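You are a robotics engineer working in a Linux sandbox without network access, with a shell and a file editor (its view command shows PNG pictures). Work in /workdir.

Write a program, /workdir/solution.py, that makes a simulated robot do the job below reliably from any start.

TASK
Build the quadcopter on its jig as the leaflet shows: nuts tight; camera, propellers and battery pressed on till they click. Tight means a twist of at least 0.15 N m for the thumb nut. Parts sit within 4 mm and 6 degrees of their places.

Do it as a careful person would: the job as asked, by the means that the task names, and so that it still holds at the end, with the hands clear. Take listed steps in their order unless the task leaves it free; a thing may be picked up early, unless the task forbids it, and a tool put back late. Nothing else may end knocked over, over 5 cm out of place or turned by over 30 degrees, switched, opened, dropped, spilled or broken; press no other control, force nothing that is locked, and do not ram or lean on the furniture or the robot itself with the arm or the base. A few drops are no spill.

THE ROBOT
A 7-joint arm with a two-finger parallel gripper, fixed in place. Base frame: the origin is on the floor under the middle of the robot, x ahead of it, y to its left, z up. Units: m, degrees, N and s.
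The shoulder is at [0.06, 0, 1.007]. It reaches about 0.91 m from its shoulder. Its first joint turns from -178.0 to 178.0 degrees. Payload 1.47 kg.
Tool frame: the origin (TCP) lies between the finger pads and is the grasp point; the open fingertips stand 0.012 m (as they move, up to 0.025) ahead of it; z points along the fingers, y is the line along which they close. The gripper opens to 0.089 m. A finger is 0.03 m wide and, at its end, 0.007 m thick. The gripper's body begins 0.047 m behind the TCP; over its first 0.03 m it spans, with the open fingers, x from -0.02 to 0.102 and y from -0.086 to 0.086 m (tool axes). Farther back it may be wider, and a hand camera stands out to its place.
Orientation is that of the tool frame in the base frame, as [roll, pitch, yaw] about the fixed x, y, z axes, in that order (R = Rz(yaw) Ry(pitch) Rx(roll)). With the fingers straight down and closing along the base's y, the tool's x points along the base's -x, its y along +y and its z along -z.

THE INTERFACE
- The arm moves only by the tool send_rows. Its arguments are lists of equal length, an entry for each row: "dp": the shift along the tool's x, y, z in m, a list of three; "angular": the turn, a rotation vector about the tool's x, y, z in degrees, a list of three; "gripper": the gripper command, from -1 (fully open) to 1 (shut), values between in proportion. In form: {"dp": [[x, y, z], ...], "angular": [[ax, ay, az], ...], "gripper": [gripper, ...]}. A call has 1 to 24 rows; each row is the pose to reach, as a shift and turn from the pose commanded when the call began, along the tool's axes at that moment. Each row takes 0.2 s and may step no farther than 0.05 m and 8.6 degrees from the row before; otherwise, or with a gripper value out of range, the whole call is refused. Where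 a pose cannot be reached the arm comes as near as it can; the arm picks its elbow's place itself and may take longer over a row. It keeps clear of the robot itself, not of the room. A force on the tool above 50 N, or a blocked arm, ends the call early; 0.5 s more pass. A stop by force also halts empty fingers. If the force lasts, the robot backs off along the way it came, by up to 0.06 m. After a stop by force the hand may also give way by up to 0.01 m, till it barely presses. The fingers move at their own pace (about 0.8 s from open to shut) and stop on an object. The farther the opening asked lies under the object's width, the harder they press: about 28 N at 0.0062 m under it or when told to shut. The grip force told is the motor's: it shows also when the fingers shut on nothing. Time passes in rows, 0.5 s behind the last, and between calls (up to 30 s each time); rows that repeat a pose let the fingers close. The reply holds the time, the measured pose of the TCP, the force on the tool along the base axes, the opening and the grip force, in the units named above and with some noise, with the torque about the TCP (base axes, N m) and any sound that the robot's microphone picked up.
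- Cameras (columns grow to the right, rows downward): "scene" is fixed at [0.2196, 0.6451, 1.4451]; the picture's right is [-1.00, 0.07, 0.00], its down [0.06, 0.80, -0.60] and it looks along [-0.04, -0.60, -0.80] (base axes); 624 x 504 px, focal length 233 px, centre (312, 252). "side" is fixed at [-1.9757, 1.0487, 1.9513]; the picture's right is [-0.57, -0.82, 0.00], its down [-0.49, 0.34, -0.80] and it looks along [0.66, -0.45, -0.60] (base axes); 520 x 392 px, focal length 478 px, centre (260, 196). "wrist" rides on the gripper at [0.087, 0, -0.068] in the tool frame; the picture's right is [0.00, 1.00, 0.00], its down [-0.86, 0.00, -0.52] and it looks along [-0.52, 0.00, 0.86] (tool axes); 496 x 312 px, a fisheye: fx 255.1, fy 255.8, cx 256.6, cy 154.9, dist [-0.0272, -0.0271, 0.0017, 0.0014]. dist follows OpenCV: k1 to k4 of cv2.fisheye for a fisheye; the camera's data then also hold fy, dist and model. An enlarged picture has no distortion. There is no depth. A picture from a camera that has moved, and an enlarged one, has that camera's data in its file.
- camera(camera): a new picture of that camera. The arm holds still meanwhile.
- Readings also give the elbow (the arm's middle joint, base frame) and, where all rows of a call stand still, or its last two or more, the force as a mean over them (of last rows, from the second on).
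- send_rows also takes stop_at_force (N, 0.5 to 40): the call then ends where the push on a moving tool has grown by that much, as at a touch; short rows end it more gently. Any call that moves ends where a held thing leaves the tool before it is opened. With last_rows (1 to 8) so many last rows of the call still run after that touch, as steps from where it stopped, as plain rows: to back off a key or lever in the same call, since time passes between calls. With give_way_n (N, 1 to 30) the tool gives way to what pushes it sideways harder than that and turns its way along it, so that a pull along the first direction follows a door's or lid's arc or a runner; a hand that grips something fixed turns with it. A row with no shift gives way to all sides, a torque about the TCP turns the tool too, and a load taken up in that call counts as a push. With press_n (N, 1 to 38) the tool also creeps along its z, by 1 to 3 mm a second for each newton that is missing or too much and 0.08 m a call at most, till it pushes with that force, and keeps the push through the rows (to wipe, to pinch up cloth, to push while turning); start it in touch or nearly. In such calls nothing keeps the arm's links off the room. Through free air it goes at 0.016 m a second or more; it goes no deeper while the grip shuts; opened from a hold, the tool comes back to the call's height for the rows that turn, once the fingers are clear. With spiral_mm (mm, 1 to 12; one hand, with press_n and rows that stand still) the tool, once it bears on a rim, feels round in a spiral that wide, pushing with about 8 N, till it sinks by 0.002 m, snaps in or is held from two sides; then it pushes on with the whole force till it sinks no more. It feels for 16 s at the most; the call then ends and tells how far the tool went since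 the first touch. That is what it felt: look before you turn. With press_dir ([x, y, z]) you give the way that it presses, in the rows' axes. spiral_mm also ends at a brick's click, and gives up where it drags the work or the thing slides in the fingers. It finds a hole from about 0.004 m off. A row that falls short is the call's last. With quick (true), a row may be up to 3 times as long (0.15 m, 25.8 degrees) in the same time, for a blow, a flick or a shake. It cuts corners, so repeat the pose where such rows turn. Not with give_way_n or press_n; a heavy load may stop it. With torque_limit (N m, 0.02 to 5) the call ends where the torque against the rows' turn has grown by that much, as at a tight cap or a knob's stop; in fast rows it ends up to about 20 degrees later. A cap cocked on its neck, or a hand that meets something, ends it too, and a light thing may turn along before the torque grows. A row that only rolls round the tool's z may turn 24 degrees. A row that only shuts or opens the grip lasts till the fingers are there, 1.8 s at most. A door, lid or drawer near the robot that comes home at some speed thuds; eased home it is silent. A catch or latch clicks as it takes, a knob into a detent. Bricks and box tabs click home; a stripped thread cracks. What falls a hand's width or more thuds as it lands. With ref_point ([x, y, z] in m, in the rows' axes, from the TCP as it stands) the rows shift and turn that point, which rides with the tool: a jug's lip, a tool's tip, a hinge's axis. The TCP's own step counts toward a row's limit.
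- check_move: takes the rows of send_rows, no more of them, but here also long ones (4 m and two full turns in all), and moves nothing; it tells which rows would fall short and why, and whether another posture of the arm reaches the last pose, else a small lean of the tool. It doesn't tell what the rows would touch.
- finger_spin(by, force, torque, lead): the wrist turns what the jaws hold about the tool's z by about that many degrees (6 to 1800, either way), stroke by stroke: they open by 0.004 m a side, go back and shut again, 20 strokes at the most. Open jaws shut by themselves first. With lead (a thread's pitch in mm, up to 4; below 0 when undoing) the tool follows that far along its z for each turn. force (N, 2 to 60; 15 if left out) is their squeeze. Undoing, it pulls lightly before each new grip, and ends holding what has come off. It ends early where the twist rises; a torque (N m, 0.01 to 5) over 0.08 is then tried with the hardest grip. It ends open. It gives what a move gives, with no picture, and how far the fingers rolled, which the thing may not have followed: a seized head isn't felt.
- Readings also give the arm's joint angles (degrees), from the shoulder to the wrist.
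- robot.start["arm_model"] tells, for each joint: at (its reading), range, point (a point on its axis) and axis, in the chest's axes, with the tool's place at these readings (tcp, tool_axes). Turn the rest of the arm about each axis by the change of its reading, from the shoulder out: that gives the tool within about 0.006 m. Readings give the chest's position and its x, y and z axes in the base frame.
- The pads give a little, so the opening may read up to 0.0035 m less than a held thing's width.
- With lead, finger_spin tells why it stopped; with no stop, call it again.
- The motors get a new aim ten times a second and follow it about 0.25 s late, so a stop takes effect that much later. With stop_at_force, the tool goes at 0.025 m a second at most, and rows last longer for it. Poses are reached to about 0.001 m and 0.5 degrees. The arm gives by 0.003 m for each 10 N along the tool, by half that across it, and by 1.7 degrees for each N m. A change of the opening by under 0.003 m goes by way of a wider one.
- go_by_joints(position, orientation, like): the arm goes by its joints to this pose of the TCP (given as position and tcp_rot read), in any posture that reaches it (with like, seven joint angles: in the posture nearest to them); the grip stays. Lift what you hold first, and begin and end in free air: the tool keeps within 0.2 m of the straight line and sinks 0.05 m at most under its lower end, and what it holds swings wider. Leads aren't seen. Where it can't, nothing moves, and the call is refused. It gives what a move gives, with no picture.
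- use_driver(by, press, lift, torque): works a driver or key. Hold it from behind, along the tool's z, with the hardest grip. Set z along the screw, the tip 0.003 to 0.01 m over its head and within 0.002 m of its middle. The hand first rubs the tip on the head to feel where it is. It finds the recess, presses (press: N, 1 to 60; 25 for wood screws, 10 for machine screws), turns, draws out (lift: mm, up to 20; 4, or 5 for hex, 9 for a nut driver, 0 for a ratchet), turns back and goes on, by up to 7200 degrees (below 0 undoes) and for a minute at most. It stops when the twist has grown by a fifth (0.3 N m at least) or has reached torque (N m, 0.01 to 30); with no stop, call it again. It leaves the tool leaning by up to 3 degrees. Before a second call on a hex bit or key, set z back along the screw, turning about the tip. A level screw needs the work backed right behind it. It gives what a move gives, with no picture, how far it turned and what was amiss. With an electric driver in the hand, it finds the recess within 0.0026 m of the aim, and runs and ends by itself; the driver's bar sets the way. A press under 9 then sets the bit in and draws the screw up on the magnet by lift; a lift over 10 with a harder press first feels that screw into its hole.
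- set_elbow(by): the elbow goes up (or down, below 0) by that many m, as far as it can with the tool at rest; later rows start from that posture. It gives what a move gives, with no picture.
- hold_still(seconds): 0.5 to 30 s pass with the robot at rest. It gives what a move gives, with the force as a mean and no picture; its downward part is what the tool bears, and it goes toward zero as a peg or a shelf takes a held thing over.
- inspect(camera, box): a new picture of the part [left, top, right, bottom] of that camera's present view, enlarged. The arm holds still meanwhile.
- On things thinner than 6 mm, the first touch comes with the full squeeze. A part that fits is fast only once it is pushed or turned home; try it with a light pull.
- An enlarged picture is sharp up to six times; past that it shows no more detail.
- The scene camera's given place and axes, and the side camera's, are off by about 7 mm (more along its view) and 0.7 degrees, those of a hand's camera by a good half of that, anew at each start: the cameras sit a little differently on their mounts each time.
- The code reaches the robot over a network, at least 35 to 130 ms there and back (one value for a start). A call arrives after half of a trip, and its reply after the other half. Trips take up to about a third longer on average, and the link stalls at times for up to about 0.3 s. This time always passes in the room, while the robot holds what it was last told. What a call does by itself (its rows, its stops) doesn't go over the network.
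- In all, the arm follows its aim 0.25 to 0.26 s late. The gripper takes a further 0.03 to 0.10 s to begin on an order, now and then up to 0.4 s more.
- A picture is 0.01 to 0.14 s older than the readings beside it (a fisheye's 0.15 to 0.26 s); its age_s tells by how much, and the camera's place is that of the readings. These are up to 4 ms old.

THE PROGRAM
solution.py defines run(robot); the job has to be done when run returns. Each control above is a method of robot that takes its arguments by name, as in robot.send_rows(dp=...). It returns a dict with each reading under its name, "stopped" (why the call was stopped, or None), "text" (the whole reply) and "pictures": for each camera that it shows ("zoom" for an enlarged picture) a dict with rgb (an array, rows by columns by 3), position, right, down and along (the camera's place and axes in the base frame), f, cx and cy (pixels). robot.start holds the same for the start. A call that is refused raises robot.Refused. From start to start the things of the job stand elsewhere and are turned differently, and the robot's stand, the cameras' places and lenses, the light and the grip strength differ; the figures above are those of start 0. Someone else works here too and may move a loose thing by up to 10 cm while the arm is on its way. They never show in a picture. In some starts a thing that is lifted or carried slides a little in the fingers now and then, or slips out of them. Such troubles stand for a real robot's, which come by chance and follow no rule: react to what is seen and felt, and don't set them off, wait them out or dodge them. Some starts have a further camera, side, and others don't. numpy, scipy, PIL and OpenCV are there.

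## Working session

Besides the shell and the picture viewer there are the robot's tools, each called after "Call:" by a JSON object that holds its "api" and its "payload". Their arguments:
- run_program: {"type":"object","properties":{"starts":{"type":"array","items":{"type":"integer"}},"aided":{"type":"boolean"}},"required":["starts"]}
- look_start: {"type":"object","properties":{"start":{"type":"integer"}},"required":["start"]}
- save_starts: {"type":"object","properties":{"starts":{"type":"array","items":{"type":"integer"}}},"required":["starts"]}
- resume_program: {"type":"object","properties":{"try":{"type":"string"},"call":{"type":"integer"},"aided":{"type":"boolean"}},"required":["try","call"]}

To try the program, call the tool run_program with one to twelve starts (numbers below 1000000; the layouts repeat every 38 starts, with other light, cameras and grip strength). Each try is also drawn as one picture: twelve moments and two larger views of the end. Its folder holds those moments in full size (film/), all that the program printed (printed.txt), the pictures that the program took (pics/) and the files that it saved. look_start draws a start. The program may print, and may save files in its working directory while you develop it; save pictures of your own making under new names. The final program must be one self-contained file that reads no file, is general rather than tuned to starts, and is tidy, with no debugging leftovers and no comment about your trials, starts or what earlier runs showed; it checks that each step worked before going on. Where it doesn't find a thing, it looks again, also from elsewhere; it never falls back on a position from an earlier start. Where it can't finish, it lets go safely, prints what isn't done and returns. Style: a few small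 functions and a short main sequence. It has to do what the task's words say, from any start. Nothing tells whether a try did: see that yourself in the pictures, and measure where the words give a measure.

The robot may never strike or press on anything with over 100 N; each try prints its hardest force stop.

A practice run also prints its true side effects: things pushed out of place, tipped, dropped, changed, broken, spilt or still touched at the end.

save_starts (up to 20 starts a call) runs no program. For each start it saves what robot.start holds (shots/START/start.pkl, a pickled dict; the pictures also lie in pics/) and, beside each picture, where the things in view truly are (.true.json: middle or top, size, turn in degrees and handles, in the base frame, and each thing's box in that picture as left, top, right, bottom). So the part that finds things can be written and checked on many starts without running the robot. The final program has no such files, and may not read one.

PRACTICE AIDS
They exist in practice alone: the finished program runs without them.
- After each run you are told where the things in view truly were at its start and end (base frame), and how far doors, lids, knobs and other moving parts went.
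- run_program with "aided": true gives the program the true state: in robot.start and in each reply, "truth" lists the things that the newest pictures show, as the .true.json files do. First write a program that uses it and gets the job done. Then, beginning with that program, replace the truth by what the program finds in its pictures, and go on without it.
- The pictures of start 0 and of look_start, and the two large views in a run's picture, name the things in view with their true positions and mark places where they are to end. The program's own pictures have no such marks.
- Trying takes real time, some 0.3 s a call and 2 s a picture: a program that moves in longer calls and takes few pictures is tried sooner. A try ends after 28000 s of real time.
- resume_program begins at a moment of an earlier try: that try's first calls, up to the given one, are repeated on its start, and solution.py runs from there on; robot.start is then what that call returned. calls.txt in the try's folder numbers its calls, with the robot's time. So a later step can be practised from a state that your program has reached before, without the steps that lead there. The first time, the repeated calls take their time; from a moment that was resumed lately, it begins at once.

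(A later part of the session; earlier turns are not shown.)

```bash
cd /workdir && cat src/e_bench.py src/f_grips.py
```

```text
# ---------------------------------------------------------------- what lies on the bench

LEVEL = (20, 20, 20, 0.01, 0.01, 20)
FLAT = (20, 20, 0.3, 0.01, 0.01, 20)
SEATED = (2, 2, 0.8, 0.1, 0.1, 3)
FREE = (5, 5, 3, 8, 8, 20)
CLEAR_FIT, FAIR_FIT, POOR_FIT = 0.77, 0.64, 0.52
GRID = at(-520, -800), (900, 1400)


def on_plane(view, pixels, height):
    rays = view.rays(pixels)
    return view.eye + rays * ((height - view.eye[2]) / np.minimum(rays[:, 2], -0.05))[:, None]


def grid_points(frame, size, step):
    x, y = np.mgrid[0:size[0]:step, 0:size[1]:step]
    return carry(frame, np.column_stack([x.ravel(), y.ravel(), np.zeros(x.size)])), x.shape


def find_jig(view):
    """The jig's likeliest pose in one picture of the bench, and its score."""
    planes = view.unexplained([])
    pixels = key_pixels(JIG, planes)
    if len(pixels) < 20:
        return None, 0

    def anywhere_below_the_shoulder(spots):
        return SHOULDER[2] - RANDOM.uniform(220, 320, len(spots))

    poses = [T for _, T in best_guesses(JIG, view, planes, pixels, anywhere_below_the_shoulder, 40000)]
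    poses += [T @ at(16, 0, 0, 180) for T in poses]
    score = functools.partial(likeness, JIG.shape, view=view, planes=planes)
    return max((climb(score, T, JIG.shape.middle, view.eye, 5, (4, 0, 0, 0.6), 14) for T in poses), key=lambda r: r[1])


def find_cards(views, jig):
    """The cards that lie on both sides of the jig: their rectangles best part tan from bench top."""
    best = {}
    for yaw in range(-15, 16, 3):
        frame = jig @ at(z=-2, yaw=yaw) @ at(-350, -550)
        points, size = grid_points(frame, (700, 1100), 3)
        tan, count = np.zeros((2, len(points)), np.float32)
        for view in views:
            cells, shown = view.cells(view.project(points)), view.shows(points)
            tan += shown * (view.planes[COLOURS.index("tan")][cells] / 255 - view.planes[COLOURS.index("table")][cells] / 255)
            count += shown
        for kind, side in itertools.product(CARDS, SIGNS):
            inside = np.pad(np.ones(((kind.shape.high - kind.shape.low)[:2] / 3).round().astype(int), np.float32), 5)
            template = (2 * inside - 1) * (1 - cv2.erode(inside, np.ones((15, 15))))
            fits = cv2.matchTemplate((tan / np.maximum(count, 1)).reshape(size), template, cv2.TM_CCORR)
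            fits *= side * np.linspace(-1, 1, fits.shape[1]) > 0
            x, y = 3 * (np.unravel_index(fits.argmax(), fits.shape) + (np.array(template.shape) - 1) / 2)
            found = fits.max() / np.abs(template).sum(), kind, frame @ at(x, y, -6)
            best[kind, side] = max(best.get((kind, side), found), found, key=lambda b: b[0])
    pair = max(([best[key] for key in zip(CARDS, sides)] for sides in (SIGNS, SIGNS[::-1])), key=lambda p: p[0][0] + p[1][0])
    return [Thing(kind, refine(kind.shape, T, views, FLAT)[0], loose=False) for fit, kind, T in pair if fit > 0.4]


def table_mask(views, frame, things):
    """Which cells of a 2 mm grid show bare bench top, which mostly card, and which may be hidden by known things."""
    points, size = grid_points(frame, GRID[1], 2)
    bare, covered = np.zeros((2, len(points)), bool)
    tan = np.zeros(len(points))
    for view in views:
        cells, shown = view.cells(view.project(points)), view.shows(points)
        table = (view.planes[COLOURS.index("table")] > 100).astype(np.uint8)
        bare |= shown & (cv2.morphologyEx(table, cv2.MORPH_OPEN, np.ones((3, 3)))[cells] > 0)
        tan += shown * (view.planes[COLOURS.index("tan")][cells] - 128.0)
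        for thing in things:
            if view.shows(thing.skin).any():
                covered |= shown & view.mask(thing.shape.solids, thing.T, 3)[cells]
    _, labels, stats, _ = cv2.connectedComponentsWithStats(bare.reshape(size).astype(np.uint8))
    return np.isin(labels, 1 + np.flatnonzero(stats[1:, 4] > 300)), tan.reshape(size) > 0, covered.reshape(size)


def surroundings(views, jig, things):
    """The bench top, a wall just past its edges but for the front one, and all else that stands on it, as a relief."""
    frame = jig @ at(z=-8) @ GRID[0]
    bare, tan, covered = table_mask(views, frame, things)
    outline = cv2.approxPolyDP(cv2.convexHull(cv2.findNonZero(bare.astype(np.uint8))), 2, True)
    top = cv2.fillConvexPoly(np.zeros(bare.shape, np.uint8), outline, 1) > 0
    strange = cv2.morphologyEx((top & ~bare & ~covered).astype(np.uint8), cv2.MORPH_OPEN, np.ones((4, 4)))
    upright = cv2.morphologyEx(strange, cv2.MORPH_OPEN, cv2.getStructuringElement(cv2.MORPH_ELLIPSE, (45, 45)))
    upright = cv2.dilate(upright, np.ones((35, 35))) * strange
    foreign = cv2.morphologyEx((tan & ~covered).astype(np.uint8), cv2.MORPH_OPEN, np.ones((7, 7)))
    foreign = cv2.morphologyEx(foreign, cv2.MORPH_CLOSE, np.ones((21, 21))) * strange
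    heights = 30 * strange + 10 * foreign + np.minimum(5 * np.cumsum(upright[::-1], 0)[::-1], 290) * upright
    last = np.flatnonzero(top.sum(1) > 0.8 * top.sum(1).max())[-1] - 20
    front = (np.arange(len(top))[:, None] > last) & top[last]
    skirting = cv2.dilate(top.astype(np.uint8), np.ones((15, 15))) > 0
    heights = np.where(top, heights, np.where(front | skirting, -200, 1500)).astype(np.float32)
    return Relief(frame, cv2.resize(heights, GRID[1][::-1], interpolation=cv2.INTER_NEAREST))


def print_shown(T, views):
    """Above zero if the views show print on top of a battery in this pose, and below zero if they show that face blank."""
    spots, size = grid_points(T @ at(-20, -11, 24), (40, 22), 0.5)
    total = 0
    for view in views:
        facing = unit(view.eye - spots.mean(0)) @ T[:3, 2]
        if facing > 0.2 and view.shows(spots).mean() > 0.95:
            rgb = view.rgb[view.cells(view.project(spots))].reshape(*size, 3).astype(np.float32)
            detail = cv2.GaussianBlur(rgb[..., 0], (0, 0), 1) - cv2.GaussianBlur(rgb[..., 0], (0, 0), 5)
            total += facing * min(np.percentile(np.abs(detail), 70) / (rgb.mean() + 10) - 0.04, 0.04)
    return total


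def right_way_up(kind, T, views, before):
    """A battery has the same shape upside down: its print tells which way up it is, or else how it lay before."""
    if kind is not BATTERY:
        return T
    return max(T, T @ at(z=24) @ FLIP, key=lambda P: print_shown(P, views) + 0.002 * P[:3, 2] @ before[:3, 2])


class Scene:
    """The fixtures and parts that have been found, and the room around them."""

    def __init__(self, jig, views):
        self.jig = Thing(JIG, jig, loose=False)
        self.things = [self.jig, *find_cards(views, jig)]
        self.table = jig[2, 3] - 8
        self.chart(views)

    def chart(self, views):
        self.backdrop = surroundings(views, self.jig.T, self.things)
        standing = self.backdrop.heights > 35
        self.clear = Relief(self.backdrop.frame, cv2.erode(standing.astype(np.float32), np.ones((21, 21))) * 999
                            + (cv2.dilate(self.backdrop.heights, np.ones((41, 41))) < -100) * np.float32(999))
        self.elbow_room = Relief(self.backdrop.frame, cv2.distanceTransform(np.uint8(self.backdrop.heights < 120), cv2.DIST_L2, 5))
        self.bare = Relief(self.backdrop.frame, np.zeros_like(self.backdrop.heights))
        self.reserve()

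    def reserve(self):
        """Chart where the quadcopter will stand, with room for the fingers, and where no part is to be parked."""
        self.finished = [Thing(step.kind, self.jig.T @ ON_JIG @ step.seat, loose=False) for step in STEPS]
        self.workplace = self.bare.with_things(self.finished).widened(18)
        self.no_parking = self.workplace.widened(16)

    def loose(self, kind=None):
        return [t for t in self.things if t.loose and kind in (None, t.kind)]

    def missing(self, kind):
        return sum(step.kind is kind for step in STEPS) - sum(t.kind is kind for t in self.things)

    def relief(self, *without):
        return self.backdrop.with_things([t for t in self.things if t not in without])

    def ground(self):
        """What a loose part can lie on, without the pins and a little short of the edges."""
        ground = self.bare.with_things([t for t in self.things if not t.loose])
        return Relief(ground.frame, cv2.erode(ground.heights, np.ones((7, 7))))

    def room(self, *without):
        return Room(self.relief(*without), carry(self.jig.T, (20, 0, -8)))

    def forget_clutter(self):
        """Drop the small unexplained spots from the chart: they are loose parts, or their shadows."""
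        heights = self.backdrop.heights
        large = cv2.dilate((heights > 35).astype(np.uint8), np.ones((61, 61))) > 0
        heights[(heights == 30) & ~large] = 0

    def avoid(self, points):
        """Keep away from here when parking: something is there that has not been seen."""
        self.no_parking.heights[self.no_parking.cells(carry(self.no_parking.into, points))] = 999
        self.no_parking = self.no_parking.widened(2)

    def in_the_way(self):
        """The loose parts that lie where the quadcopter or the fingers around it will be, the highest first."""
        things = [t for t in self.loose() if self.workplace.under(t.skin).max() > self.table + 1]
        return sorted(things, key=lambda t: -t.skin[:, 2].mean())

    def neighbours(self, thing, within=40):
        """The other loose parts near this one, the nearest first."""
        gaps = {t: cKDTree(t.skin[:, :2]).query(thing.skin[:, :2])[0].min() for t in self.loose() if t is not thing}
        return sorted((t for t in gaps if gaps[t] < within), key=gaps.get)

    def lying_on(self, thing):
        """A loose part that lies across this one, if there is any."""
        own = self.bare.with_things([thing]).heights
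        for other in self.neighbours(thing, 8):
            theirs = self.bare.with_things([other]).heights
            both = (own > 0) & (theirs > 0)
            if both.sum() > 12 and np.median((theirs - own)[both]) > 0:
                return other
        return None

    def burden(self, thing):
        """How awkward the thing is to get at."""
        return (50 * bool(self.lying_on(thing)) + 10 * len(self.neighbours(thing, 12)) + tilt_of(thing.T)
                + 60 * thing.tries - 300 * (thing in self.in_the_way()))

    def confirm(self, thing, views, view):
        """Whether a last view from close by still shows the thing in its place; if so, it is measured with that view too."""
        T, found = refine(thing.shape, thing.T, [view], (1, 1, 1, 1, 1, 1), self.around(thing), reaches=(8, 5, 3))
        if found < 0.35 or thing.kind.apart(T, thing.T) > 2.5:
            return False
        T, _ = refine(thing.shape, thing.T, [view, *views], FREE, self.around(thing), reaches=(5, 3, 2))
        thing.T = right_way_up(thing.kind, T, [view, *views], T)
        return angle_between(thing.T, T) < 90

    def seated(self, thing, views, within=2.4):
        """Whether the views show the thing lying flat in the seat where it is thought to be; if so, it is measured there."""
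        fit = functools.partial(refine, thing.shape, views=views, others=self.around(thing))
        T, found = fit(thing.T, spread=SEATED, reaches=(10, 7, 5, 3, 2))
        rival = max(fit(shifted(thing.T, lift * UP), spread=FREE)[1] for lift in (0, 4))
        self.check = T, found, rival
        if found < max(0.45, rival - 0.12) or thing.kind.apart(T, thing.T) > within:
            return False
        thing.T = shifted(T, (thing.T - T)[:3, 3] * UP)
        return True

    def around(self, thing):
        """What may hide a part of this thing."""
        return [(t.shape.solids, t.T) for t in self.things if t is not thing and t.kind not in CARDS
                and np.linalg.norm(t.middle - thing.middle) < t.shape.radius + thing.shape.radius + 20]

    def settle(self, thing, views, planes, ground, size):
        """Move the thing to where it fits the views best, and tell how well it fits there."""
        kind, points = thing.kind, thing.shape.skin[::max(len(thing.shape.skin) // 120, 1)]

        def looks(poses):
            return np.mean([likeness(kind.shape, poses, view, planes[view]) for view in views], 0)

        def odds(poses):
            gap = ground.gap(poses, points)
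            sunk, afloat = np.clip(-gap - 1, 0, 6), np.maximum(gap - 1, 0)
            return -kind.unrest(poses) - (0.035 if len(views) > 1 else 0.012) * sunk - 0.003 * afloat

        if size:
            thing.T, _ = climb(lambda T: looks(T) + odds(T), thing.T, kind.shape.middle, views[0].eye, size, (2, 3, 3, 2), 11)
        thing.T, found = refine(kind.shape, thing.T, views, FREE, self.around(thing))
        if len(kind.twins) > 2 and 20 < tilt_of(thing.T) < 160:
            thing.T = thing.T @ at(yaw=bearing(thing.T[2]) - 90)
        fits = np.array([looks(thing.T[None])[0], found])
        fit = (np.sum(fits - 0.7 * np.maximum(fits - (0.85, 0.75), 0)) + odds(thing.T[None])[0]) / 1.6
        fit -= 0.25 * np.mean(self.backdrop.under(thing.skin) > self.table + 35)
        if len(views) == 1:
            sight = views[0].eye - thing.middle
            thing.T = shifted(thing.T, sight / sight[2] * np.clip(-ground.gap(thing.T, points) - 0.5, 0, 6))
        return fit

    @staticmethod
    def views_of(thing, views, least=0.0):
        """Up to three of the views that show the most of this thing."""
        shares = np.array([view.shows(thing.skin).mean() for view in views])
        ranks = shares - [0.02 * np.linalg.norm((thing.middle - view.eye)[:2]) / 100 for view in views]
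        return [views[k] for k in np.argsort(-ranks)[:3] if shares[k] >= max(0.8 * shares.max(), least)]

    def search(self, kind, views, ground, least_area=25):
        """The likeliest thing of this kind in what the views leave unexplained, and how well it fits."""
        planes, guessed = {view: view.unexplained(self.things) for view in views}, []
        for view in views:
            scale = (view.eye[2] - self.table) / view.f
            pixels = key_pixels(kind, planes[view], 2 * (kind.shape.radius / scale) ** 2)
            spots = on_plane(view, pixels, self.table + 8)
            off = [np.linalg.norm((spots - v.eye)[:, :2], axis=1) + 999 * ~v.shows(spots) for v in views]
            screened = np.max([self.clear.under(on_plane(view, pixels, self.table + z)) for z in (8, 60, 120)], 0)
            pixels = pixels[(np.argmin(off, 0) == views.index(view)) & (screened < self.table + 1)]
            area = len(pixels) * scale ** 2
            if area > least_area:
                count = int(np.clip(area * 8, 4000, 30000))
                guessed += best_guesses(kind, view, planes[view], pixels, ground.under, count)
        best = None, 0
        for score, T in sorted(guessed, key=lambda g: -g[0])[:7]:
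            if score > max(0.3, best[1] - 0.3):
                for other in kind.alike:
                    thing = Thing(kind, T @ other)
                    fit = self.settle(thing, self.views_of(thing, views), planes, ground, 3)
                    best = max(best, (thing, fit), key=lambda b: b[1])
        return best

    def measure(self, thing, views, ground, afresh):
        """Fit a loose part to the views anew, or forget it if they show that it has gone."""
        self.things.remove(thing)
        planes = {view: view.unexplained(self.things) for view in views}
        trials = [Thing(thing.kind, thing.T) for _ in range(2)]
        fits = [(self.settle(t, views, planes, ground, size), t) for t, size in zip(trials, (0, 3))]
        if afresh:
            other, fit = self.search(thing.kind, views, ground)
            fits += [(fit - 0.002 * np.linalg.norm(other.middle - thing.middle), other)] if other else []
        fit, best = max(fits, key=lambda f: f[0])
        if fit > POOR_FIT:
            thing.T, thing.fit = right_way_up(thing.kind, best.T, views, thing.T), fit
            self.things.append(thing)

    def discover(self, kind, views, ground, bar):
        """Note one more thing of this kind if the views show it; with none missing, one out of view was moved here."""
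        unseen = [t for t in self.loose(kind) if not self.views_of(t, views, 0.75)]
        if not self.missing(kind) and not (unseen and kind.key in HUES and bar == CLEAR_FIT):
            return False
        thing, fit = self.search(kind, views, ground, 25 if self.missing(kind) else 70)
        if fit < bar:
            return False
        if not self.missing(kind):
            moved = min(unseen, key=lambda t: distance(t.T, thing.T))
            if np.linalg.norm(moved.middle - thing.middle) > 130 or self.no_parking.under(thing.middle) > self.table + 1:
                return False
            self.things.remove(moved)
        thing.T, thing.fit = right_way_up(kind, thing.T, views, self.jig.T), fit
        self.things.append(thing)
        return True

    def update(self, views, afresh=None, bars=(CLEAR_FIT, FAIR_FIT)):
        """Measure the loose parts in these views, and look for further ones, the plain cases first."""
        ground = self.ground()
        for thing in sorted(self.loose(), key=lambda t: t is afresh) if views else ():
            seeing = self.views_of(thing, views, 0.5 if thing is afresh else 0.75)
            if seeing:
                self.measure(thing, seeing, ground, thing is afresh)
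        for bar, kind in itertools.product(bars, SEARCH_ORDER) if views else ():
            for _ in range(2):
                if not self.discover(kind, views, ground, bar):
                    break



# ---------------------------------------------------------------- choosing a grip

PITCHES = (0, *[s * p for p in (6, 12, 20, 28, 36, 45, 55, 68, 80, 90, 112, 126, 132, 145) for s in SIGNS])
ROLLS = (0, -7, 7, -15, 15, -25, 25)
PLAY = 4.0

# The tool's pose and the faces' in the part's frame, those faces, the part's goal, and how far above it the fingers let go.
Grip = namedtuple("Grip", "G frame faces goal drop merit")


def hand_gap(room, poses, width):
    """How far the hand stays over the room, with its fingers shut on this width or opened a little wider."""
    points = np.vstack([finger_points(width), finger_points(width + 2 * PLAY)])
    return np.minimum(room.near.gap(poses, points), room.wide.gap(poses, BODY_POINTS) - 4)


def ease(poses):
    """What it costs the arm to take these tool poses; infinite where it cannot."""
    fine, stretch, roll = posture(poses)
    cost = np.maximum(stretch - 600, 0) / 100 + np.maximum(np.abs(roll) - 150, 0) / 100 + tilt_of(poses @ FLIP) / 120
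    return np.where(fine & (np.abs(roll) < 169) & (poses[..., 2, 2] < -0.4), cost, np.inf)


def hold_on(faces, local):
    """How firmly the pads hold two faces, for tool poses in their frame; far below zero if they miss."""
    x, z = np.meshgrid(np.linspace(-0.5, 0.5, int(faces.length / 2) + 2) * faces.length,
                       np.linspace(-0.5, 0.5, int(faces.height / 1.5) + 2) * faces.height)
    merits = []
    for side in SIGNS:
        spots = carry(inv(local), np.column_stack([x.ravel(), np.full(x.size, side * faces.width / 2), z.ravel()]))
        inside = np.minimum(tip_reach(faces.width) - spots[..., 2], 15 - np.abs(spots[..., 0]))
        bite, area = inside.max(1), np.clip(inside - 0.5, 0, 1).mean(1) * faces.length * faces.height
        merits.append(np.where(bite > 1.9, 0.5 * np.log(np.clip(bite, 1, 7)) + 0.1 * np.log(np.clip(area, 1, 40)), -9))
    return np.minimum(*merits)


@functools.cache
def grip_table(kind, faces):
    """Tool poses on two faces, as deep as the part's own shape allows: the faces' frames, the poses in them, merits."""
    sides = (0, -5, 5, -9, 9, -12.5, 12.5) if faces.length < 10 else (0,)
    heading, pitch, roll, side = np.array(list(itertools.product(faces.headings, PITCHES, ROLLS, sides)), float).T
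    frames = pose(faces.middle, np.outer(heading, UP)) @ pose(turn=(faces.tip, 0, 0))
    depth = min(faces.height / 2 + faces.past, 11) - tip_reach(faces.width)
    local = (FLIP @ pose(turn=np.outer(pitch, (0, 1, 0))) @ pose(turn=np.outer(roll, (1, 0, 0)))
             @ pose(np.outer(side, (1, 0, 0)) + UP * depth))
    back = np.zeros(len(local), np.float32)
    for chunk in np.array_split(np.arange(len(local)), len(local) // 500 + 1):
        x, y, z = np.moveaxis(carry(inv(frames[chunk] @ local[chunk]), kind.shape.skin), -1, 0)
        slack = 0.8 + np.abs(np.sin(np.radians(roll[chunk, None]))) * faces.height / 2
        fingers = (np.abs(x) < 17) & (np.abs(y) > faces.width / 2 + slack) & (np.abs(y) < faces.width / 2 + PLAY + 13)
        limits = np.where(fingers, tip_reach(faces.width) + 1, np.where((np.abs(x) < 26) & (np.abs(y) < 64), -43, -70))
        back[chunk] = np.maximum((limits - z).max(1), 0)
    local = local @ pose(-np.outer(back, UP))
    merit = faces.merit - np.abs(pitch) / 100 - np.abs(roll) / 30 - np.abs(side) / 30
    usable = hold_on(faces, local) > 0
    return frames[usable], local[usable], merit[usable]


def backed_off(local, tools, room, width, spare=0.0):
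    """The grips drawn back along the fingers till the hand is free of the room, and the gaps that are left."""
    for _ in range(2):
        back = np.clip(-hand_gap(room, tools, width) - spare, 0, 30) / -tools[:, 2, 2]
        local, tools = local @ pose(-np.outer(back, UP)), tools @ pose(-np.outer(back, UP))
    return local, hand_gap(room, tools, width)


def suits(step, G):
    """Which tool poses, in the part's frame, can do this step: level ones, in line with what has to be pushed."""
    spot, within = step.near
    upright = G[..., 2, 2] < {"screw": -0.999, "click": -0.92, None: -0.5}[step.fix]
    return upright & (np.abs(G[..., 2, 1]) < 0.01) & (np.linalg.norm(carry(G, (0, 0, 20))[..., :2] - (spot, 0), axis=-1) < within)


def best_grip_on(faces, thing, goals, costs, room, step):
    """The best grip on these faces that takes the thing to one of the goals."""
    frames, local, merit = grip_table(thing.kind, faces)
    merit = merit - ease(thing.T @ frames @ local) + RANDOM.random(len(merit)) * 0.2 * max(thing.tries - 1, 0)
    keep, most = np.flatnonzero(np.isfinite(merit) & (step is None or suits(step, frames @ local))), step.drop if step else 1
    keep = keep[np.argsort(-merit[keep])[:3000]]
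    if not len(keep):
        return None
    frames, local, merit = frames[keep], local[keep], merit[keep]
    local, gap = backed_off(local, thing.T @ frames @ local, room, faces.width)
    hold = np.where(gap > -0.5, hold_on(faces, local), -9)
    keep = np.flatnonzero(hold > 0)
    pairs = (merit + hold)[keep, None] - costs - ease(goals @ (frames @ local)[keep, None])
    order = np.argsort(-pairs.ravel())[:min(np.isfinite(pairs).sum(), 6000)]
    for start in range(0, len(order), 600):
        k, goal = np.unravel_index(order[start:start + 600], pairs.shape)
        rest, k = pairs[k, goal] - hold[keep[k]], keep[k]
        final, gap = backed_off(local[k], goals[goal] @ frames[k] @ local[k], room, faces.width, most)
        drop, firm = np.maximum(-gap, 0), hold_on(faces, final)
        tools = thing.T @ frames[k] @ final
        free = np.min([hand_gap(room, tools @ at(z=-back), faces.width) for back in (0, 8, 20)], 0) > -0.5
        total = np.where(free & (drop < most + 0.5) & (firm > 0), rest + firm - drop / 25, -np.inf)
        best = np.argmax(total)
        if np.isfinite(total[best]):
            frame = frames[k[best]]
            return Grip(frame @ final[best], frame, faces, goals[goal[best]], min(drop[best], most), total[best])
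    return None


def best_grip(thing, goals, costs, room, step=None):
    grips = [best_grip_on(faces, thing, goals, costs, room, step) for faces in thing.kind.faces]
    return max(filter(None, grips), key=lambda grip: grip.merit, default=None)


def ways_to_lie(thing):
    """Sets of poses over the origin in which the thing may be let go, the best set first: upright, on a side that
    brings it nearer to upright, or as it lies. Each may also have a lean from which the thing rights itself."""
    kind = thing.kind
    leans = pose(turn=[*[(s * kind.rights * share, 0, 0) for s in SIGNS for share in (0.6, 1)],
                       *[(0, s * min(kind.rights, 15), 0) for s in SIGNS]])
    for rest in np.eye(4), *[R for R in kind.rests if 60 < tilt_of(R) < tilt_of(thing.T) - 30], thing.T:
        for ways in rest[None], leans @ rest:
            lowest = carry(ways, kind.shape.corners)[..., 2].min(1)
            yield shifted(ways, -carry(ways, kind.shape.middle) * [1, 1, 0] - np.outer(lowest, UP))


def parking_places(thing, scene, ways, count=24):
    """Poses for the thing to lie in these ways on free places within easy reach, and what each costs."""
    relief, others = scene.relief(thing), scene.bare.with_things([t for t in scene.loose() if t is not thing])
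    high, low = relief.widened(13), Relief(relief.frame, cv2.erode(relief.heights, np.ones((11, 11))))
    taken = Relief(relief.frame, others.widened(13).heights + scene.no_parking.heights + scene.clear.widened(25).heights
                   + (high.heights > 8.5) + (low.heights < -1))
    spots, _ = grid_points(relief.frame, GRID[1], 12)
    reach = np.linalg.norm((spots - SHOULDER)[:, :2], axis=1)
    spots = spots[(reach > 300) & (reach < 640) & (np.abs(carry(inv(scene.jig.T), spots)[:, 1]) < 380)
                  & (taken.under(spots) < scene.table + 0.5)]
    poses = (pose(spots)[:, None] @ pose(turn=np.outer(np.arange(0, 360, 30), UP))).reshape(-1, 4, 4)
    points = carry(poses, carry(ways[0], thing.shape.skin[::max(len(thing.shape.skin) // 60, 1)]) * [1, 1, 0])
    free = taken.under(points).max(1) < scene.table + 0.5
    poses, points = poses[free], points[free]
    poses[:, 2, 3] = relief.under(points).max(1)
    costs = (np.abs(np.linalg.norm(poses[:, :3, 3] - thing.middle, axis=1) - 150 * (thing.parked > 1)) / 1000
             + RANDOM.random(len(poses)) * 0.1 + np.maximum(scene.table + 125 - scene.elbow_room.under(poses[:, :3, 3]), 0) / 70
             + np.abs(np.linalg.norm((poses[:, :3, 3] - SHOULDER)[:, :2], axis=1) - 470) / 1000
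             + 0.3 * (relief.widened(24).under(points).max(1) > poses[:, 2, 3] + 7)
             + (high.under(points).max(1) - low.under(points).min(1) > 1))
    best = np.argsort(costs)[:count]
    return (poses[best, None] @ ways).reshape(-1, 4, 4), (costs[best, None] + tilt_of(ways) / 35).ravel()


def parking_grip(thing, scene, *without):
    """The best grip that takes the thing to a parking place, were these other things not there."""
    room = scene.room(thing, *without)
    grips = (best_grip(thing, *parking_places(thing, scene, ways), room) for ways in ways_to_lie(thing))
    return next(filter(None, grips), None)


def best_shove(thing, scene):
    """A pose beside the thing for the shut fingers, and their way from there that shoves it over free ground, at best
    toward easier reach; None without one."""
    room, crowded, tips = scene.room(thing), scene.room(), finger_points(0)
    course, heading, lean, back = np.array(list(itertools.product(ALL_ROUND, ALL_ROUND[::2], (0, 15, 30, 45), (20, 32, 48, 70)))).T
    ways = pose(turn=np.outer(course, UP))[:, :3, 0]
    tools = pointing_down(heading, np.outer(lean, unit(np.cross(thing.middle - SHOULDER, UP))))
    tools = shifted(tools, thing.middle - ways * back[:, None] - tools[:, :3, 2] * tip_reach(0))
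    costs = (ease(tools) + ease(shifted(tools, 66 * ways)) + RANDOM.random(len(tools)) * 0.3
             + np.abs(np.linalg.norm((thing.middle + 50 * ways - SHOULDER)[:, :2], axis=1) - 470) / 50)
    for k in np.argsort(costs)[:np.isfinite(costs).sum()]:
        steps = np.outer(range(0, 67, 11), ways[k])
        if (room.near.gap(pose(steps[2:]) @ thing.T, thing.shape.skin).min() < -2.5
                or scene.clear.under(thing.middle + steps[-1]) > scene.table + 1):
            continue
        path = pose(steps) @ tools[k]
        path = shifted(path, (1.2 - room.near.gap(path, tips).min()) * UP)
        if (crowded.near.gap(path[2], tips) < -1.2 and hand_gap(crowded, path[0], 0) > -1
                and hand_gap(room, path, 0).min() > -1 and np.isfinite(ease(path)).all()):
            return path[0], steps[-1]
    return None
```

```bash
cd /workdir && cat src/g_hands.py src/h_job.py
```

```text
# ---------------------------------------------------------------- looking

def viewpoints(point, far, centred):
    """Tool poses from which the hand camera sees the point from this far, and its lines of sight."""
    offsets = [(0, -3)] if centred else itertools.product((-17, 0, 17), (-14, -3))
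    heading, pitch, right, down = np.array([(h, p, *o) for o in offsets for h in ALL_ROUND for p in range(-20, 46, 8)], float).T
    tools = pointing_down(heading) @ pose(turn=np.outer(pitch, (0, 1, 0)))
    rays = unit(np.column_stack([np.tan(np.radians(right)), np.tan(np.radians(down)), np.ones(len(right))]))
    cameras = tools @ HAND_CAMERA
    rays = np.einsum("nij,nj->ni", cameras[:, :3, :3], rays)
    return shifted(tools, point - rays * far - cameras[:, :3, 3]), rays


def angle_to(rays, way):
    return np.degrees(np.arccos(np.clip(rays @ way, -1, 1)))


class Eyes:
    """The hand camera, and the scene that it has found."""

    def __init__(self, arm):
        self.arm, self.scene, self.gains = arm, None, None

    def snap(self, point, half, holding=False):
        """A view of what lies within half of the point, from where the hand is."""
        camera = self.arm.T @ self.arm.mount
        picture = self.arm.picture(point + half * np.array([[a, b, 0] for a, b in CORNERS]) @ camera[:3, :3].T)
        view = View(picture, camera, white_balance(picture) if self.gains is None else self.gains)
        view.in_front = [(finger_solids(self.arm.opening), self.arm.T)]
        if not holding:
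            view.hidden |= view.mask(*view.in_front[0])
        return view

    def look(self, point, half, far, slant=0, beside=None, roll=None, centred=False):
        """Go where the point is seen at this slant, or from beside another view, and take a view."""
        room = self.scene.room()
        tools, rays = viewpoints(point, far, centred)
        fine, stretch, rolls = posture(tools)
        cost = (np.abs(rolls - (posture(self.arm.T)[2] if roll is None else roll)) / 6 + np.abs(angle_to(rays, -UP) - slant)
                + np.linalg.norm((tools - self.arm.T)[:, :3, 3], axis=1) / 45 + np.maximum(stretch - 600, 0) / 10)
        if beside:
            cost += 2 * np.abs(angle_to(rays, unit(point - beside.eye)) - 35)
        usable = np.flatnonzero(fine & (np.abs(rolls) < 165))
        usable = usable[room.wide.gap(tools[usable], np.vstack([BODY_POINTS, finger_points(FULL_OPEN)])) > 12]
        for k in usable[np.argsort(cost[usable])][:8]:
            if self.arm.route(tools[k], room, opening=FULL_OPEN):
                self.arm.travel(tools[k], room, opening=FULL_OPEN)
                return self.snap(point, half)
        return None

    def two_looks(self, point, half):
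        far = max(185, 1.9 * half)
        first = self.look(point, half, far, 10) or self.look(point, half, 1.5 * far, 20)
        return list(filter(None, [first, first and self.look(point, half, far, 30, beside=first)]))

    def overview(self):
        """Find the jig from the fixed camera, go over it, and return its pose and a wide view of the bench."""
        for attempt in range(6):
            picture = self.arm.robot.camera(camera="scene")["pictures"]["scene"]
            jig, score = find_jig(View(picture, camera_pose(picture), white_balance(picture)))
            if score < 0.5:
                jig, score = find_jig(self.snap(carry(self.arm.T @ HAND_CAMERA, (0, 0, 400)), 600))
            if score > 0.5:
                tools, rays = viewpoints(jig[:3, 3], 480, True)
                fine, _, rolls = posture(tools)
                self.arm.unfold(tools[np.argmin(angle_to(rays, -UP) + np.abs(rolls) / 6 + 999 * ~fine)])
                wide = self.snap(jig[:3, 3], 700)
                jig, score = find_jig(wide)
                if score > 0.5:
                    self.gains = wide.gains
                    return jig, wide
            inward = (SHOULDER - self.arm.T[:3, 3]) * [0.15, 0.15, 0] * (attempt < 2)
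            self.arm.line(shifted(self.arm.T, inward))
            self.arm.line(shifted(pointing_down(bearing(self.arm.T[:3, 3]) + 50 * attempt - 130), self.arm.T[:3, 3]), rest=2)
        raise Trouble("the jig was not found")

    def calibrate(self, wide):
        """Fit the jig and the camera's place on the hand to views from all round, and return them."""
        jig = self.scene.jig
        views = [self.look(jig.middle, 115, far, slant, roll=roll, centred=True) for roll, slant, far in
                 ((0, 5, 300), (-70, 42, 200), (-140, 12, 190), (-140, 48, 250), (-60, 5, 180), (0, 48, 210),
                  (60, 5, 180), (140, 48, 250), (140, 12, 190), (70, 42, 200))]
        views = list(filter(None, views))
        before = views[0].T.copy()
        jig.T, _ = refine(JIG.shape, jig.T, views, LEVEL, reaches=(30, 22, 16))
        jig.T, found = refine(JIG.shape, jig.T, views, LEVEL, reaches=(16, 12, 10, 7, 5, 4, 3, 3, 2, 2, 2), mount=5)
        if found < 0.3:
            raise Trouble("the jig could not be measured")
        correction = inv(before) @ views[0].T
        self.arm.mount, wide.T[:] = self.arm.mount @ correction, wide.T @ correction
        return views

    def tiles(self, scatter=0):
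        """Views that cover the bench around the jig."""
        spots = [carry(self.scene.jig.T, RANDOM.normal((x, y * way, 0), (scatter, scatter, 0)))
                 for x, way in ((140, 1), (-30, -1), (-215, 1)) for y in range(-360, 361, 180)]
        return list(filter(None, [self.look(spot, 160, 330, centred=True) for spot in spots
                                  if self.scene.clear.under(spot) < self.scene.table + 50]))

    def survey(self):
        """Find the jig, the cards, the surroundings and the loose parts."""
        jig, wide = self.overview()
        self.scene = Scene(jig, [wide])
        views, jig = self.calibrate(wide)[:1], self.scene.jig.T
        wides = [wide, *filter(None, [self.look(carry(jig, (60, 230 * side, 0)), 480, 430, centred=True) for side in SIGNS])]
        self.scene = Scene(jig, wides)
        views += self.tiles()
        self.scene = Scene(jig, wides + views)
        self.scene.update(views)
        self.scene.chart(wides + views)
        self.scene.forget_clutter()
        return True

    def study(self, thing):
        """Measure the thing and its neighbours from close by; the views, or None if it is not there."""
        for _ in range(3):
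            middle = thing.middle
            views = self.two_looks(middle, thing.shape.radius + 42)
            self.scene.update(views, afresh=thing)
            if thing not in self.scene.things:
                return None
            if np.linalg.norm(thing.middle - middle) < 25:
                return views
        return None

    def find(self, kind, thing=None):
        """A loose part of this kind, freshly measured, and the views of it; looks round for it if need be."""
        for attempt in range(5):
            if thing not in self.scene.things:
                thing = min(self.scene.loose(kind), key=self.scene.burden, default=None)
            if thing:
                views = self.study(thing)
                if views:
                    return thing, views
                self.scene.update(self.two_looks(thing.middle, 150 + 10 * attempt))
            else:
                self.scene.update(self.tiles(35))
        raise Trouble(f"no {kind.name} was found")

    def trace(self, thing):
        """Look for a dropped part along the way from the hand back to where it was picked up."""
        here = self.arm.T[:3, 3]
        for x, y, _ in np.linspace(here, thing.middle, int(np.linalg.norm(here - thing.middle) / 140) + 2):
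            if self.scene.missing(thing.kind):
                self.scene.update(self.two_looks(np.array([x, y, self.scene.table + 10]), 125))


# ---------------------------------------------------------------- handling

STROKE = 150  # the wrist turns a nut between minus and plus this angle
RUN_DOWN = 1800  # the turn that takes a nut from the start of its thread to just over the top plate
TIGHT = 0.24  # N m, with a margin for the noise of the readings
SLIP_LEVER = 0.0097  # m: the pads slip round a nut at a twist of a little over their squeeze times this
ROUND_NUT = 34


def squared(faces):
    """The frame of two faces, in the tool's, once the pads have pressed them flat against themselves."""
    axis = np.cross(faces[:3, 1] * np.sign(faces[1, 1]), (0, 1, 0))
    return pose(faces[:3, 3], unit(axis) * math.degrees(math.asin(np.linalg.norm(axis)))) @ shifted(faces, -faces[:3, 3])


def wound_back(tool):
    """The turn about the upright that leaves the wrist a whole stroke to go from this tool pose."""
    return 5 * np.argmin(np.abs(posture(turned(tool, np.arange(0, 360, 5)))[2] + STROKE))


def nut_grip(seat, heading):
    """The tool's pose round a nut that is at its seat, or a few threads over it."""
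    return shifted(pointing_down(heading), carry(seat, (0, 0, 6.8 + tip_reach(24))))


class Hands:
    """Picks parts up and puts them down, by eye and by touch."""

    def __init__(self, arm, eyes):
        self.arm, self.eyes = arm, eyes
        self.thing = self.grip = self.held = self.width = self.dropped = None

    @property
    def scene(self):
        return self.eyes.scene

    @property
    def part(self):
        """The pose of the part that is held."""
        return self.arm.T @ self.held

    def height_over(self, goal):
        """How high the spot where the part is held stands over its place at the goal."""
        return (carry(self.part, self.grip.frame[:3, 3]) - carry(goal, self.grip.frame[:3, 3]))[2]

    def feel_to(self, tool, force=4.0, step=1.6):
        """Go slowly to the tool pose or to a touch, and tell how much of the way is left."""
        self.arm.line(tool, step=step, stop_at_force=force)
        return (inv(self.arm.T) @ tool)[2, 3] / max(-tool[2, 2], 0.5)

    def pick(self, thing, grip, views):
        arm, scene = self.arm, self.scene
        arm.travel(thing.T @ grip.G @ at(z=-32), scene.room(), opening=grip.faces.width + 2 * PLAY)
        if not scene.confirm(thing, views, self.eyes.snap(thing.middle, thing.shape.radius + 15)):
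            raise Trouble(f"the {thing.kind.name} has moved")
        tool = thing.T @ grip.G
        arm.creep(tool @ at(z=-14), 2, stop_at_force=5)
        if self.feel_to(tool @ at(z=0.8), 3) > 3.2:
            arm.line(arm.T @ at(z=-30))
            raise Trouble(f"the fingers met something at the {thing.kind.name}")
        arm.fingers(0)
        faces = inv(grip.G) @ grip.frame
        if not -4.5 < arm.opening - grip.faces.width < 2.5 + abs(faces[1, 2]) * min(grip.faces.height, 16):
            self.let_go(grip.faces.width)
            raise Trouble(f"the {thing.kind.name} was not caught")
        faces = shifted(faces, (inv(arm.T) @ thing.T @ grip.frame - faces)[:3, 3] * [1, 0, 1])
        self.thing, self.grip, self.width = thing, grip, arm.opening
        self.held = (squared(faces) if grip.faces.height > 7 else faces) @ inv(grip.frame)
        scene.things.remove(thing)
        arm.line(shifted(arm.T, 12 * UP), step=4)

    def let_go(self, width=0):
        self.arm.relax()
        self.arm.fingers(max(width, self.arm.opening) + 2 * PLAY)
        self.arm.line(self.arm.T @ at(z=-14), step=5)
        self.arm.line(shifted(self.arm.T, 18 * UP), rest=1)
        self.thing = None

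    def check_hold(self):
        if self.thing and self.arm.opening < max(self.width - max(2.5, 0.2 * self.width), 1):
            self.dropped, self.thing = self.thing, None
            raise Trouble(f"the {self.dropped.kind.name} slipped out of the fingers")

    def measure_held(self):
        """Measure how the part sits between the fingers, where it may have slid or swivelled, and tell how far it slid."""
        shape, expected, spot = self.thing.shape, self.part, self.grip.faces.middle
        view = self.eyes.snap(carry(expected, shape.middle), shape.radius + 14, holding=True)
        pads = carry(expected, spot)
        sight = unit(pads - view.eye)
        fit = functools.partial(refine, shape, views=[view], pivot=from_axes(
            np.cross(self.arm.T[:3, 1], sight), self.arm.T[:3, 1], sight, pads))
        T, found = fit(expected, spread=(0.5, 0.3, 0.2, 1, 1.5, 0.7), reaches=(7, 5, 3, 2))
        starts = [shifted(expected, -down * UP) for down in (0, 4, 8)]
        if self.grip.faces.length < 10 and len(self.thing.kind.twins) < 3:
            starts += [expected @ at(*spot, yaw) @ inv(at(*spot)) for yaw in (-24, -16, -8, 8, 16, 24)]
        fits = [fit(start, spread=(5, 0.6, 1, 6, 8, 4), reaches=(24, 16, 10, 7, 5, 3, 2)) for start in starts]
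        slid, best = max(fits, key=lambda f: f[1] - 0.015 * np.linalg.norm(carry(f[0], spot) - pads))
        self.fits = (T, found), (slid, best)
        seen = np.linalg.norm(view.project(shape.skin, slid) - view.project(shape.skin, T), axis=1).mean()
        if best > found + 0.08 and seen / view.f * np.linalg.norm(pads - view.eye) > 0.6:
            T = slid
        self.held = inv(self.arm.T) @ T
        return np.linalg.norm(carry(T, spot) - pads)

    def bring(self, goal, above):
        """Carry the part to stand still this far over its goal, and tell how far it slid on the way."""
        load = carry(self.held, self.thing.shape.skin)
        try:
            self.arm.travel(shifted(goal, above * UP) @ inv(self.held), self.scene.room(), load)
        finally:
            self.check_hold()
        return self.measure_held()

    def place_for_held(self):
        """The best parking place that the part can be taken to as it is held."""
        self.thing.T, room = self.part, self.scene.room()
        for ways in ways_to_lie(self.thing):
            goals, costs = parking_places(self.thing, self.scene, ways, 150)
            tools = goals @ inv(self.held)
            gaps = hand_gap(room, tools, round(self.width))
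            costs = costs + ease(tools) + np.where(gaps > -5, np.maximum(-gaps, 0) / 3, np.inf)
            if np.isfinite(costs).any():
                return goals[np.argmin(costs)]
        raise Trouble(f"there is no place to put the {self.thing.kind.name} down")

    def set_down(self, goal=None):
        """Put the part down on a free place, or on another if it meets something there."""
        thing = self.thing
        for attempt in range(3):
            goal = self.place_for_held() if attempt or goal is None else goal
            if self.bring(goal, 14) > 2.5:
                goal = self.place_for_held()
                self.bring(goal, 14)
            tool = goal @ inv(self.held)
            self.feel_to(shifted(tool, -3 * UP), 2.5)
            if self.height_over(goal) < 3.5 - min(hand_gap(self.scene.room(), tool, round(self.width)), 0):
                break
            self.scene.avoid(carry(goal, thing.shape.skin))
        thing.T, thing.parked = goal, thing.parked + 1
        self.let_go()
        self.scene.things.append(thing)

    def shove(self, thing, start, way):
        """Push a part along with the shut fingers."""
        arm = self.arm
        arm.travel(shifted(start, 28 * UP), self.scene.room(), opening=1)
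        arm.line(shifted(start, 7 * UP), step=4, stop_at_force=3)
        if self.feel_to(shifted(start, -1.7 * UP), 3, 0.8) < 4:
            arm.line(shifted(arm.T, UP))
            arm.line(shifted(arm.T, way), step=4, stop_at_force=6)
            thing.T = shifted(thing.T, 0.6 * (arm.T - start)[:3, 3] * [1, 1, 0])
        arm.line(shifted(arm.T, 30 * UP - 0.1 * way), step=5)

    def rub(self, radius):
        """Slide the part round in a spiral under a light push, so that it drops past the edge that it has caught on."""
        arm, t = self.arm, np.linspace(0, 1, 23)[1:]
        arm.line(shifted(arm.aim, -1.4 * UP))
        way = radius * np.minimum(0.25 + 0.85 * t, 8 * (1 - t)) * np.exp(2j * np.pi * (3 * t + RANDOM.random()))
        poses = turned(arm.aim, 0.7 * RANDOM.choice(SIGNS) * np.sin(4 * np.pi * t))
        arm.follow(shifted(poses, np.column_stack([way.real, way.imag, 0 * t])), stop_at_force=5)
        arm.relax()

    def lower(self, goal, step):
        """Let the part down its guides by touch, and tell whether it has got to its seat."""
        radius = 1.6
        for _ in range(8):
            left = self.height_over(goal) - (self.grip.drop or -1.5)
            if left > 0:
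                self.feel_to(shifted(self.arm.aim, -left * UP), 3, 0.6)
            self.check_hold()
            height = self.height_over(goal)
            if height <= max(step.snug, self.grip.drop + 2):
                return np.linalg.norm((self.part @ self.grip.frame - goal @ self.grip.frame)[:2, 3]) < 3.5
            if radius > 3.2:
                break
            on_top = height > step.guided - 2
            self.rub(radius if on_top else 1.6)
            radius += 0.7 * on_top
        return False

    def insert(self, goal, step):
        """Take the part into its seat; it stays in the fingers."""
        arm, name = self.arm, step.kind.name
        slid = self.bring(goal, step.guided + 7)
        for _ in range(2):
            if slid > (1.5 if step.kind.shape.radius < 20 else 5):
                raise Trouble(f"the {name} slid in the fingers")
            tool = goal @ inv(self.held)
            arm.line(shifted(tool, (step.guided + 7) * UP), rest=1, stop_at_force=4)
            arm.creep(shifted(tool, (step.guided + 2) * UP), stop_at_force=4)
            if self.lower(goal, step):
                return
            arm.relax()
            arm.line(shifted(arm.aim, (step.guided + 7 - self.height_over(goal)) * UP), step=2, rest=2)
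            slid = self.measure_held()
        raise Trouble(f"the {name} does not go into its seat")

    def press_home(self, goal):
        """Press the part on till it clicks and let go; if it has not clicked then, press on it with the shut fingertips."""
        arm, top = self.arm, carry(goal, (0, 0, self.thing.shape.high[2] + tip_reach(0)))
        for radius, force in (0, 9), (0, 14), (2.2, 12):
            if radius and not arm.clicked:
                self.rub(radius)
            if not arm.clicked:
                self.feel_to(shifted(arm.T, -(4 + force / 3) * UP), force)
        self.let_go()
        for force in 10, 17, 25:
            if not arm.clicked:
                tool = shifted(pointing_down(bearing(arm.T[:3, 0])), top)
                arm.fingers(0)
                arm.line(shifted(tool, 7 * UP), step=5, stop_at_force=4)
                self.feel_to(shifted(tool, -(3 + force / 3) * UP), force, 1)
                arm.line(shifted(tool, 15 * UP), step=4)

    def go_to_nut(self, seat):
        tool = nut_grip(seat, wound_back(nut_grip(seat, 0)))
        self.arm.travel(shifted(tool, 22 * UP), self.scene.room(), opening=ROUND_NUT)
        if self.feel_to(tool, step=2.5) > 3:
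            self.arm.line(shifted(tool, 30 * UP))
            raise Trouble("the fingers met something at a nut")

    def take_nut(self, seat, wrist):
        """Let go of the nut, turn the wrist to this angle, and take the nut again."""
        arm = self.arm
        arm.fingers(ROUND_NUT)
        arm.roll(wrist - arm.wrist, 23)
        arm.line(nut_grip(seat, bearing(arm.T[:3, 0])), step=3, rest=1)
        arm.fingers(0)

    def turn_nut(self, by, step, twist):
        """Turn the nut on under a light push, by this much or up to this twist, and tell how far it went."""
        arm, wrist = self.arm, self.arm.wrist
        arm.line(shifted(arm.aim, -np.clip(1.2 - arm.force[2] / 3.3, 0, 1.5) * UP))
        return arm.wrist - wrist if arm.roll(by, step, torque_limit=twist) else by

    def run_down(self, seat):
        """Run the nut that is held down its post, till it stands just over the top plate, and let go."""
        left = RUN_DOWN
        for stroke in range(9):
            if left > 30:
                if stroke:
                    self.take_nut(seat, -STROKE)
                left -= self.turn_nut(min(STROKE - self.arm.wrist, left), 23, 0.2)
        self.let_go()

    def run_up(self, seat):
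        """Unscrew a nut till it lies loose on its post."""
        self.go_to_nut(seat)
        for _ in range(9):
            self.take_nut(seat, STROKE)
            self.arm.roll(-STROKE - self.arm.wrist, 23)
        self.let_go()

    def tighten(self, seat):
        """Turn a nut on till it resists right after a fresh grip, and tell whether it was that tight already."""
        arm = self.arm
        self.go_to_nut(seat)
        for stroke in range(10):
            self.take_nut(seat, -STROKE)
            twist = max(min(TIGHT, arm.squeeze * SLIP_LEVER) - 0.005 * stroke, 0.18)
            if self.turn_nut(min(STROKE - arm.wrist, 300), 13, twist) < 55:
                self.let_go()
                return stroke == 0
        self.let_go()
        raise Trouble("a nut does not get tight")


# ---------------------------------------------------------------- the job

class Job:
    """The leaflet's steps, and the clearing up that they need."""

    def __init__(self, robot):
        self.arm = Arm(robot)
        self.eyes = Eyes(self.arm)
        self.hands = Hands(self.arm, self.eyes)
        self.built, self.shaken = {}, False

    @property
    def scene(self):
        return self.eyes.scene

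    def seat(self, step):
        """Where the step's part belongs, going by the part that carries it."""
        frame = self.scene.jig.T @ ON_JIG
        if step.host is None:
            return frame
        host, back = self.built[step.host], inv(STEPS[step.host].seat)
        return min(host.T @ host.kind.twins @ back, key=lambda T: angle_between(T, frame)) @ step.seat

    def park(self, thing, views, depth=0):
        """Stand a loose part on a free place, or first one that keeps the fingers from it; failing that, shove it."""
        upper = self.scene.lying_on(thing)
        if upper and depth < 3:
            return self.park(*self.eyes.find(upper.kind, upper), depth + 1)
        grip = parking_grip(thing, self.scene)
        if grip:
            self.hands.pick(thing, grip, views)
            return self.hands.set_down(grip.goal)
        for other in self.scene.neighbours(thing) if depth < 3 else ():
            if parking_grip(thing, self.scene, other):
                return self.park(*self.eyes.find(other.kind, other), depth + 1)
        shove = best_shove(thing, self.scene)
        if not shove:
            raise Trouble(f"the fingers cannot get at the {thing.kind.name}")
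        return self.hands.shove(thing, *shove)

    def clear_jig(self, step):
        """Park the parts that lie in the way, but for one that this step can take straight from there."""
        for _ in range(12):
            things = sorted((t for t in self.scene.in_the_way() if t.tries < 3), key=lambda t: (t.kind is step.kind, t.tries))
            if not things or (len(things) == 1 and things[0].kind is step.kind):
                return
            thing, views = self.eyes.find(things[0].kind, things[0])
            if thing in self.scene.in_the_way():
                thing.tries += 1
                self.park(thing, views)
                thing.tries -= 1

    def check_seat(self, thing, goal):
        """Whether the part is seen to sit in its seat, at a first look or at a second and more searching one."""
        if self.scene.seated(thing, self.eyes.two_looks(thing.middle, thing.shape.radius + 15)):
            return True
        return self.eyes.study(thing) and thing.kind.apart(thing.T, goal) < 2 and abs(thing.T - goal)[2, 3] < 1.8

    def check_frame(self):
        """Measure the bottom plate and the arms anew while they lie open; what has left its seat counts as loose again."""
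        for number in sorted(self.built) if len(self.built) <= FRAME else ():
            thing = self.built[number]
            thing.loose = True
            if 0 in self.built and self.check_seat(thing, self.seat(STEPS[number])):
                thing.loose = False
            else:
                del self.built[number]
        self.shaken = False

    def put_in(self, thing, goal, step):
        """Put the part that is held into its seat, make it fast if the step asks for that, and check the result."""
        self.arm.clicked, self.shaken = False, True
        if step.fix == "screw":
            goal = turned(goal, wound_back(goal @ inv(self.hands.held)))
        self.hands.insert(goal, step)
        if step.fix == "screw":
            self.hands.run_down(goal)
        elif step.fix == "click":
            self.hands.press_home(goal)
        else:
            self.hands.let_go()
        thing.T = goal
        self.scene.things.append(thing)
        if not (self.arm.clicked if step.fix == "click" else self.check_seat(thing, goal)):
            if step.fix == "screw":
                self.hands.run_up(goal)
            raise Trouble(f"the {thing.kind.name} is not in its seat")
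        thing.loose = self.shaken = False

    def fit(self, step):
        """Bring the step's part to its seat and return it, or only make it easier to get at."""
        if step.kind in PROPELLERS.values():
            motor = self.built[step.host]
            self.scene.seated(motor, self.eyes.two_looks(carry(motor.T, (-10, 0, 15)), 45), 5)
        thing, views = self.eyes.find(step.kind)
        goals = self.seat(step) @ step.kind.twins
        thing.tries += 1
        crowd = self.scene.neighbours(thing, 25)
        if crowd and thing.tries % 3 == 0:
            return self.park(*self.eyes.find(crowd[0].kind, crowd[0]))
        grip = best_grip(thing, goals, np.zeros(len(goals)), self.scene.room(thing), step)
        if self.scene.lying_on(thing) or not grip or (grip.merit < 0.2 and not thing.parked):
            self.park(thing, views)
            thing.tries -= 1
            return None
        self.hands.pick(thing, grip, views)
        self.put_in(thing, grip.goal, step)
        return thing

    def recover(self):
        """After a mishap, put down what is still held, look for what was dropped, and check what may have been moved."""
        if self.hands.thing:
            self.hands.set_down()
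        if self.hands.dropped:
            thing, self.hands.dropped = self.hands.dropped, None
            self.eyes.trace(thing)
        if self.shaken:
            self.check_frame()

    def advance(self):
        """Have one go at the first step that is not done, and tell whether it is done now."""
        self.recover()
        number = min(set(range(len(STEPS))) - set(self.built))
        self.clear_jig(STEPS[number])
        thing = self.fit(STEPS[number])
        if thing:
            self.built[number], self.shaken = thing, len(self.built) + 1 == FRAME
        return bool(thing)

    def build(self, count):
        """Work through the leaflet till this many parts are fitted, and tell whether they are."""
        for _ in range(count + 10):
            if len(self.built) < count and not self.keep_trying(self.advance, 14):
                break
        return len(self.built) == count

    def tighten_nuts(self):
        """Tighten the nuts by turns, so that the stack stays level, till one is found still tight or each has had two goes."""
        seats = [thing.T for thing in self.built.values() if thing.kind is NUT]
        for turn in range(1, 5):
            if self.hands.tighten(seats[turn % 2]) and turn > 2:
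                break
        return True

    def keep_trying(self, action, count):
        """Repeat the action till it tells that it has worked, this many times at the most."""
        for _ in range(count):
            try:
                if action():
                    return True
            except (Trouble, self.arm.robot.Refused) as trouble:
                print(trouble)
        return False

    def withdraw(self):
        """Lower whatever is still held till it touches, let go, and take the hand clear."""
        if self.hands.thing:
            self.hands.feel_to(shifted(self.arm.T, -150 * UP), 3)
            self.hands.let_go()
        self.arm.line(shifted(self.arm.T, 90 * UP), rest=2)
        return True


def run(robot):
    job = Job(robot)
    stacked = job.keep_trying(job.eyes.survey, 3) and job.build(STACK)
    tight = stacked and job.keep_trying(job.tighten_nuts, 3)
    if stacked:
        job.build(len(STEPS))
    job.keep_trying(job.withdraw, 2)
    undone = [step.kind.name for number, step in enumerate(STEPS) if number not in job.built]
    if undone or not tight:
        print("not done:", ", ".join(undone + ["tightening the nuts"] * (not tight)))
```

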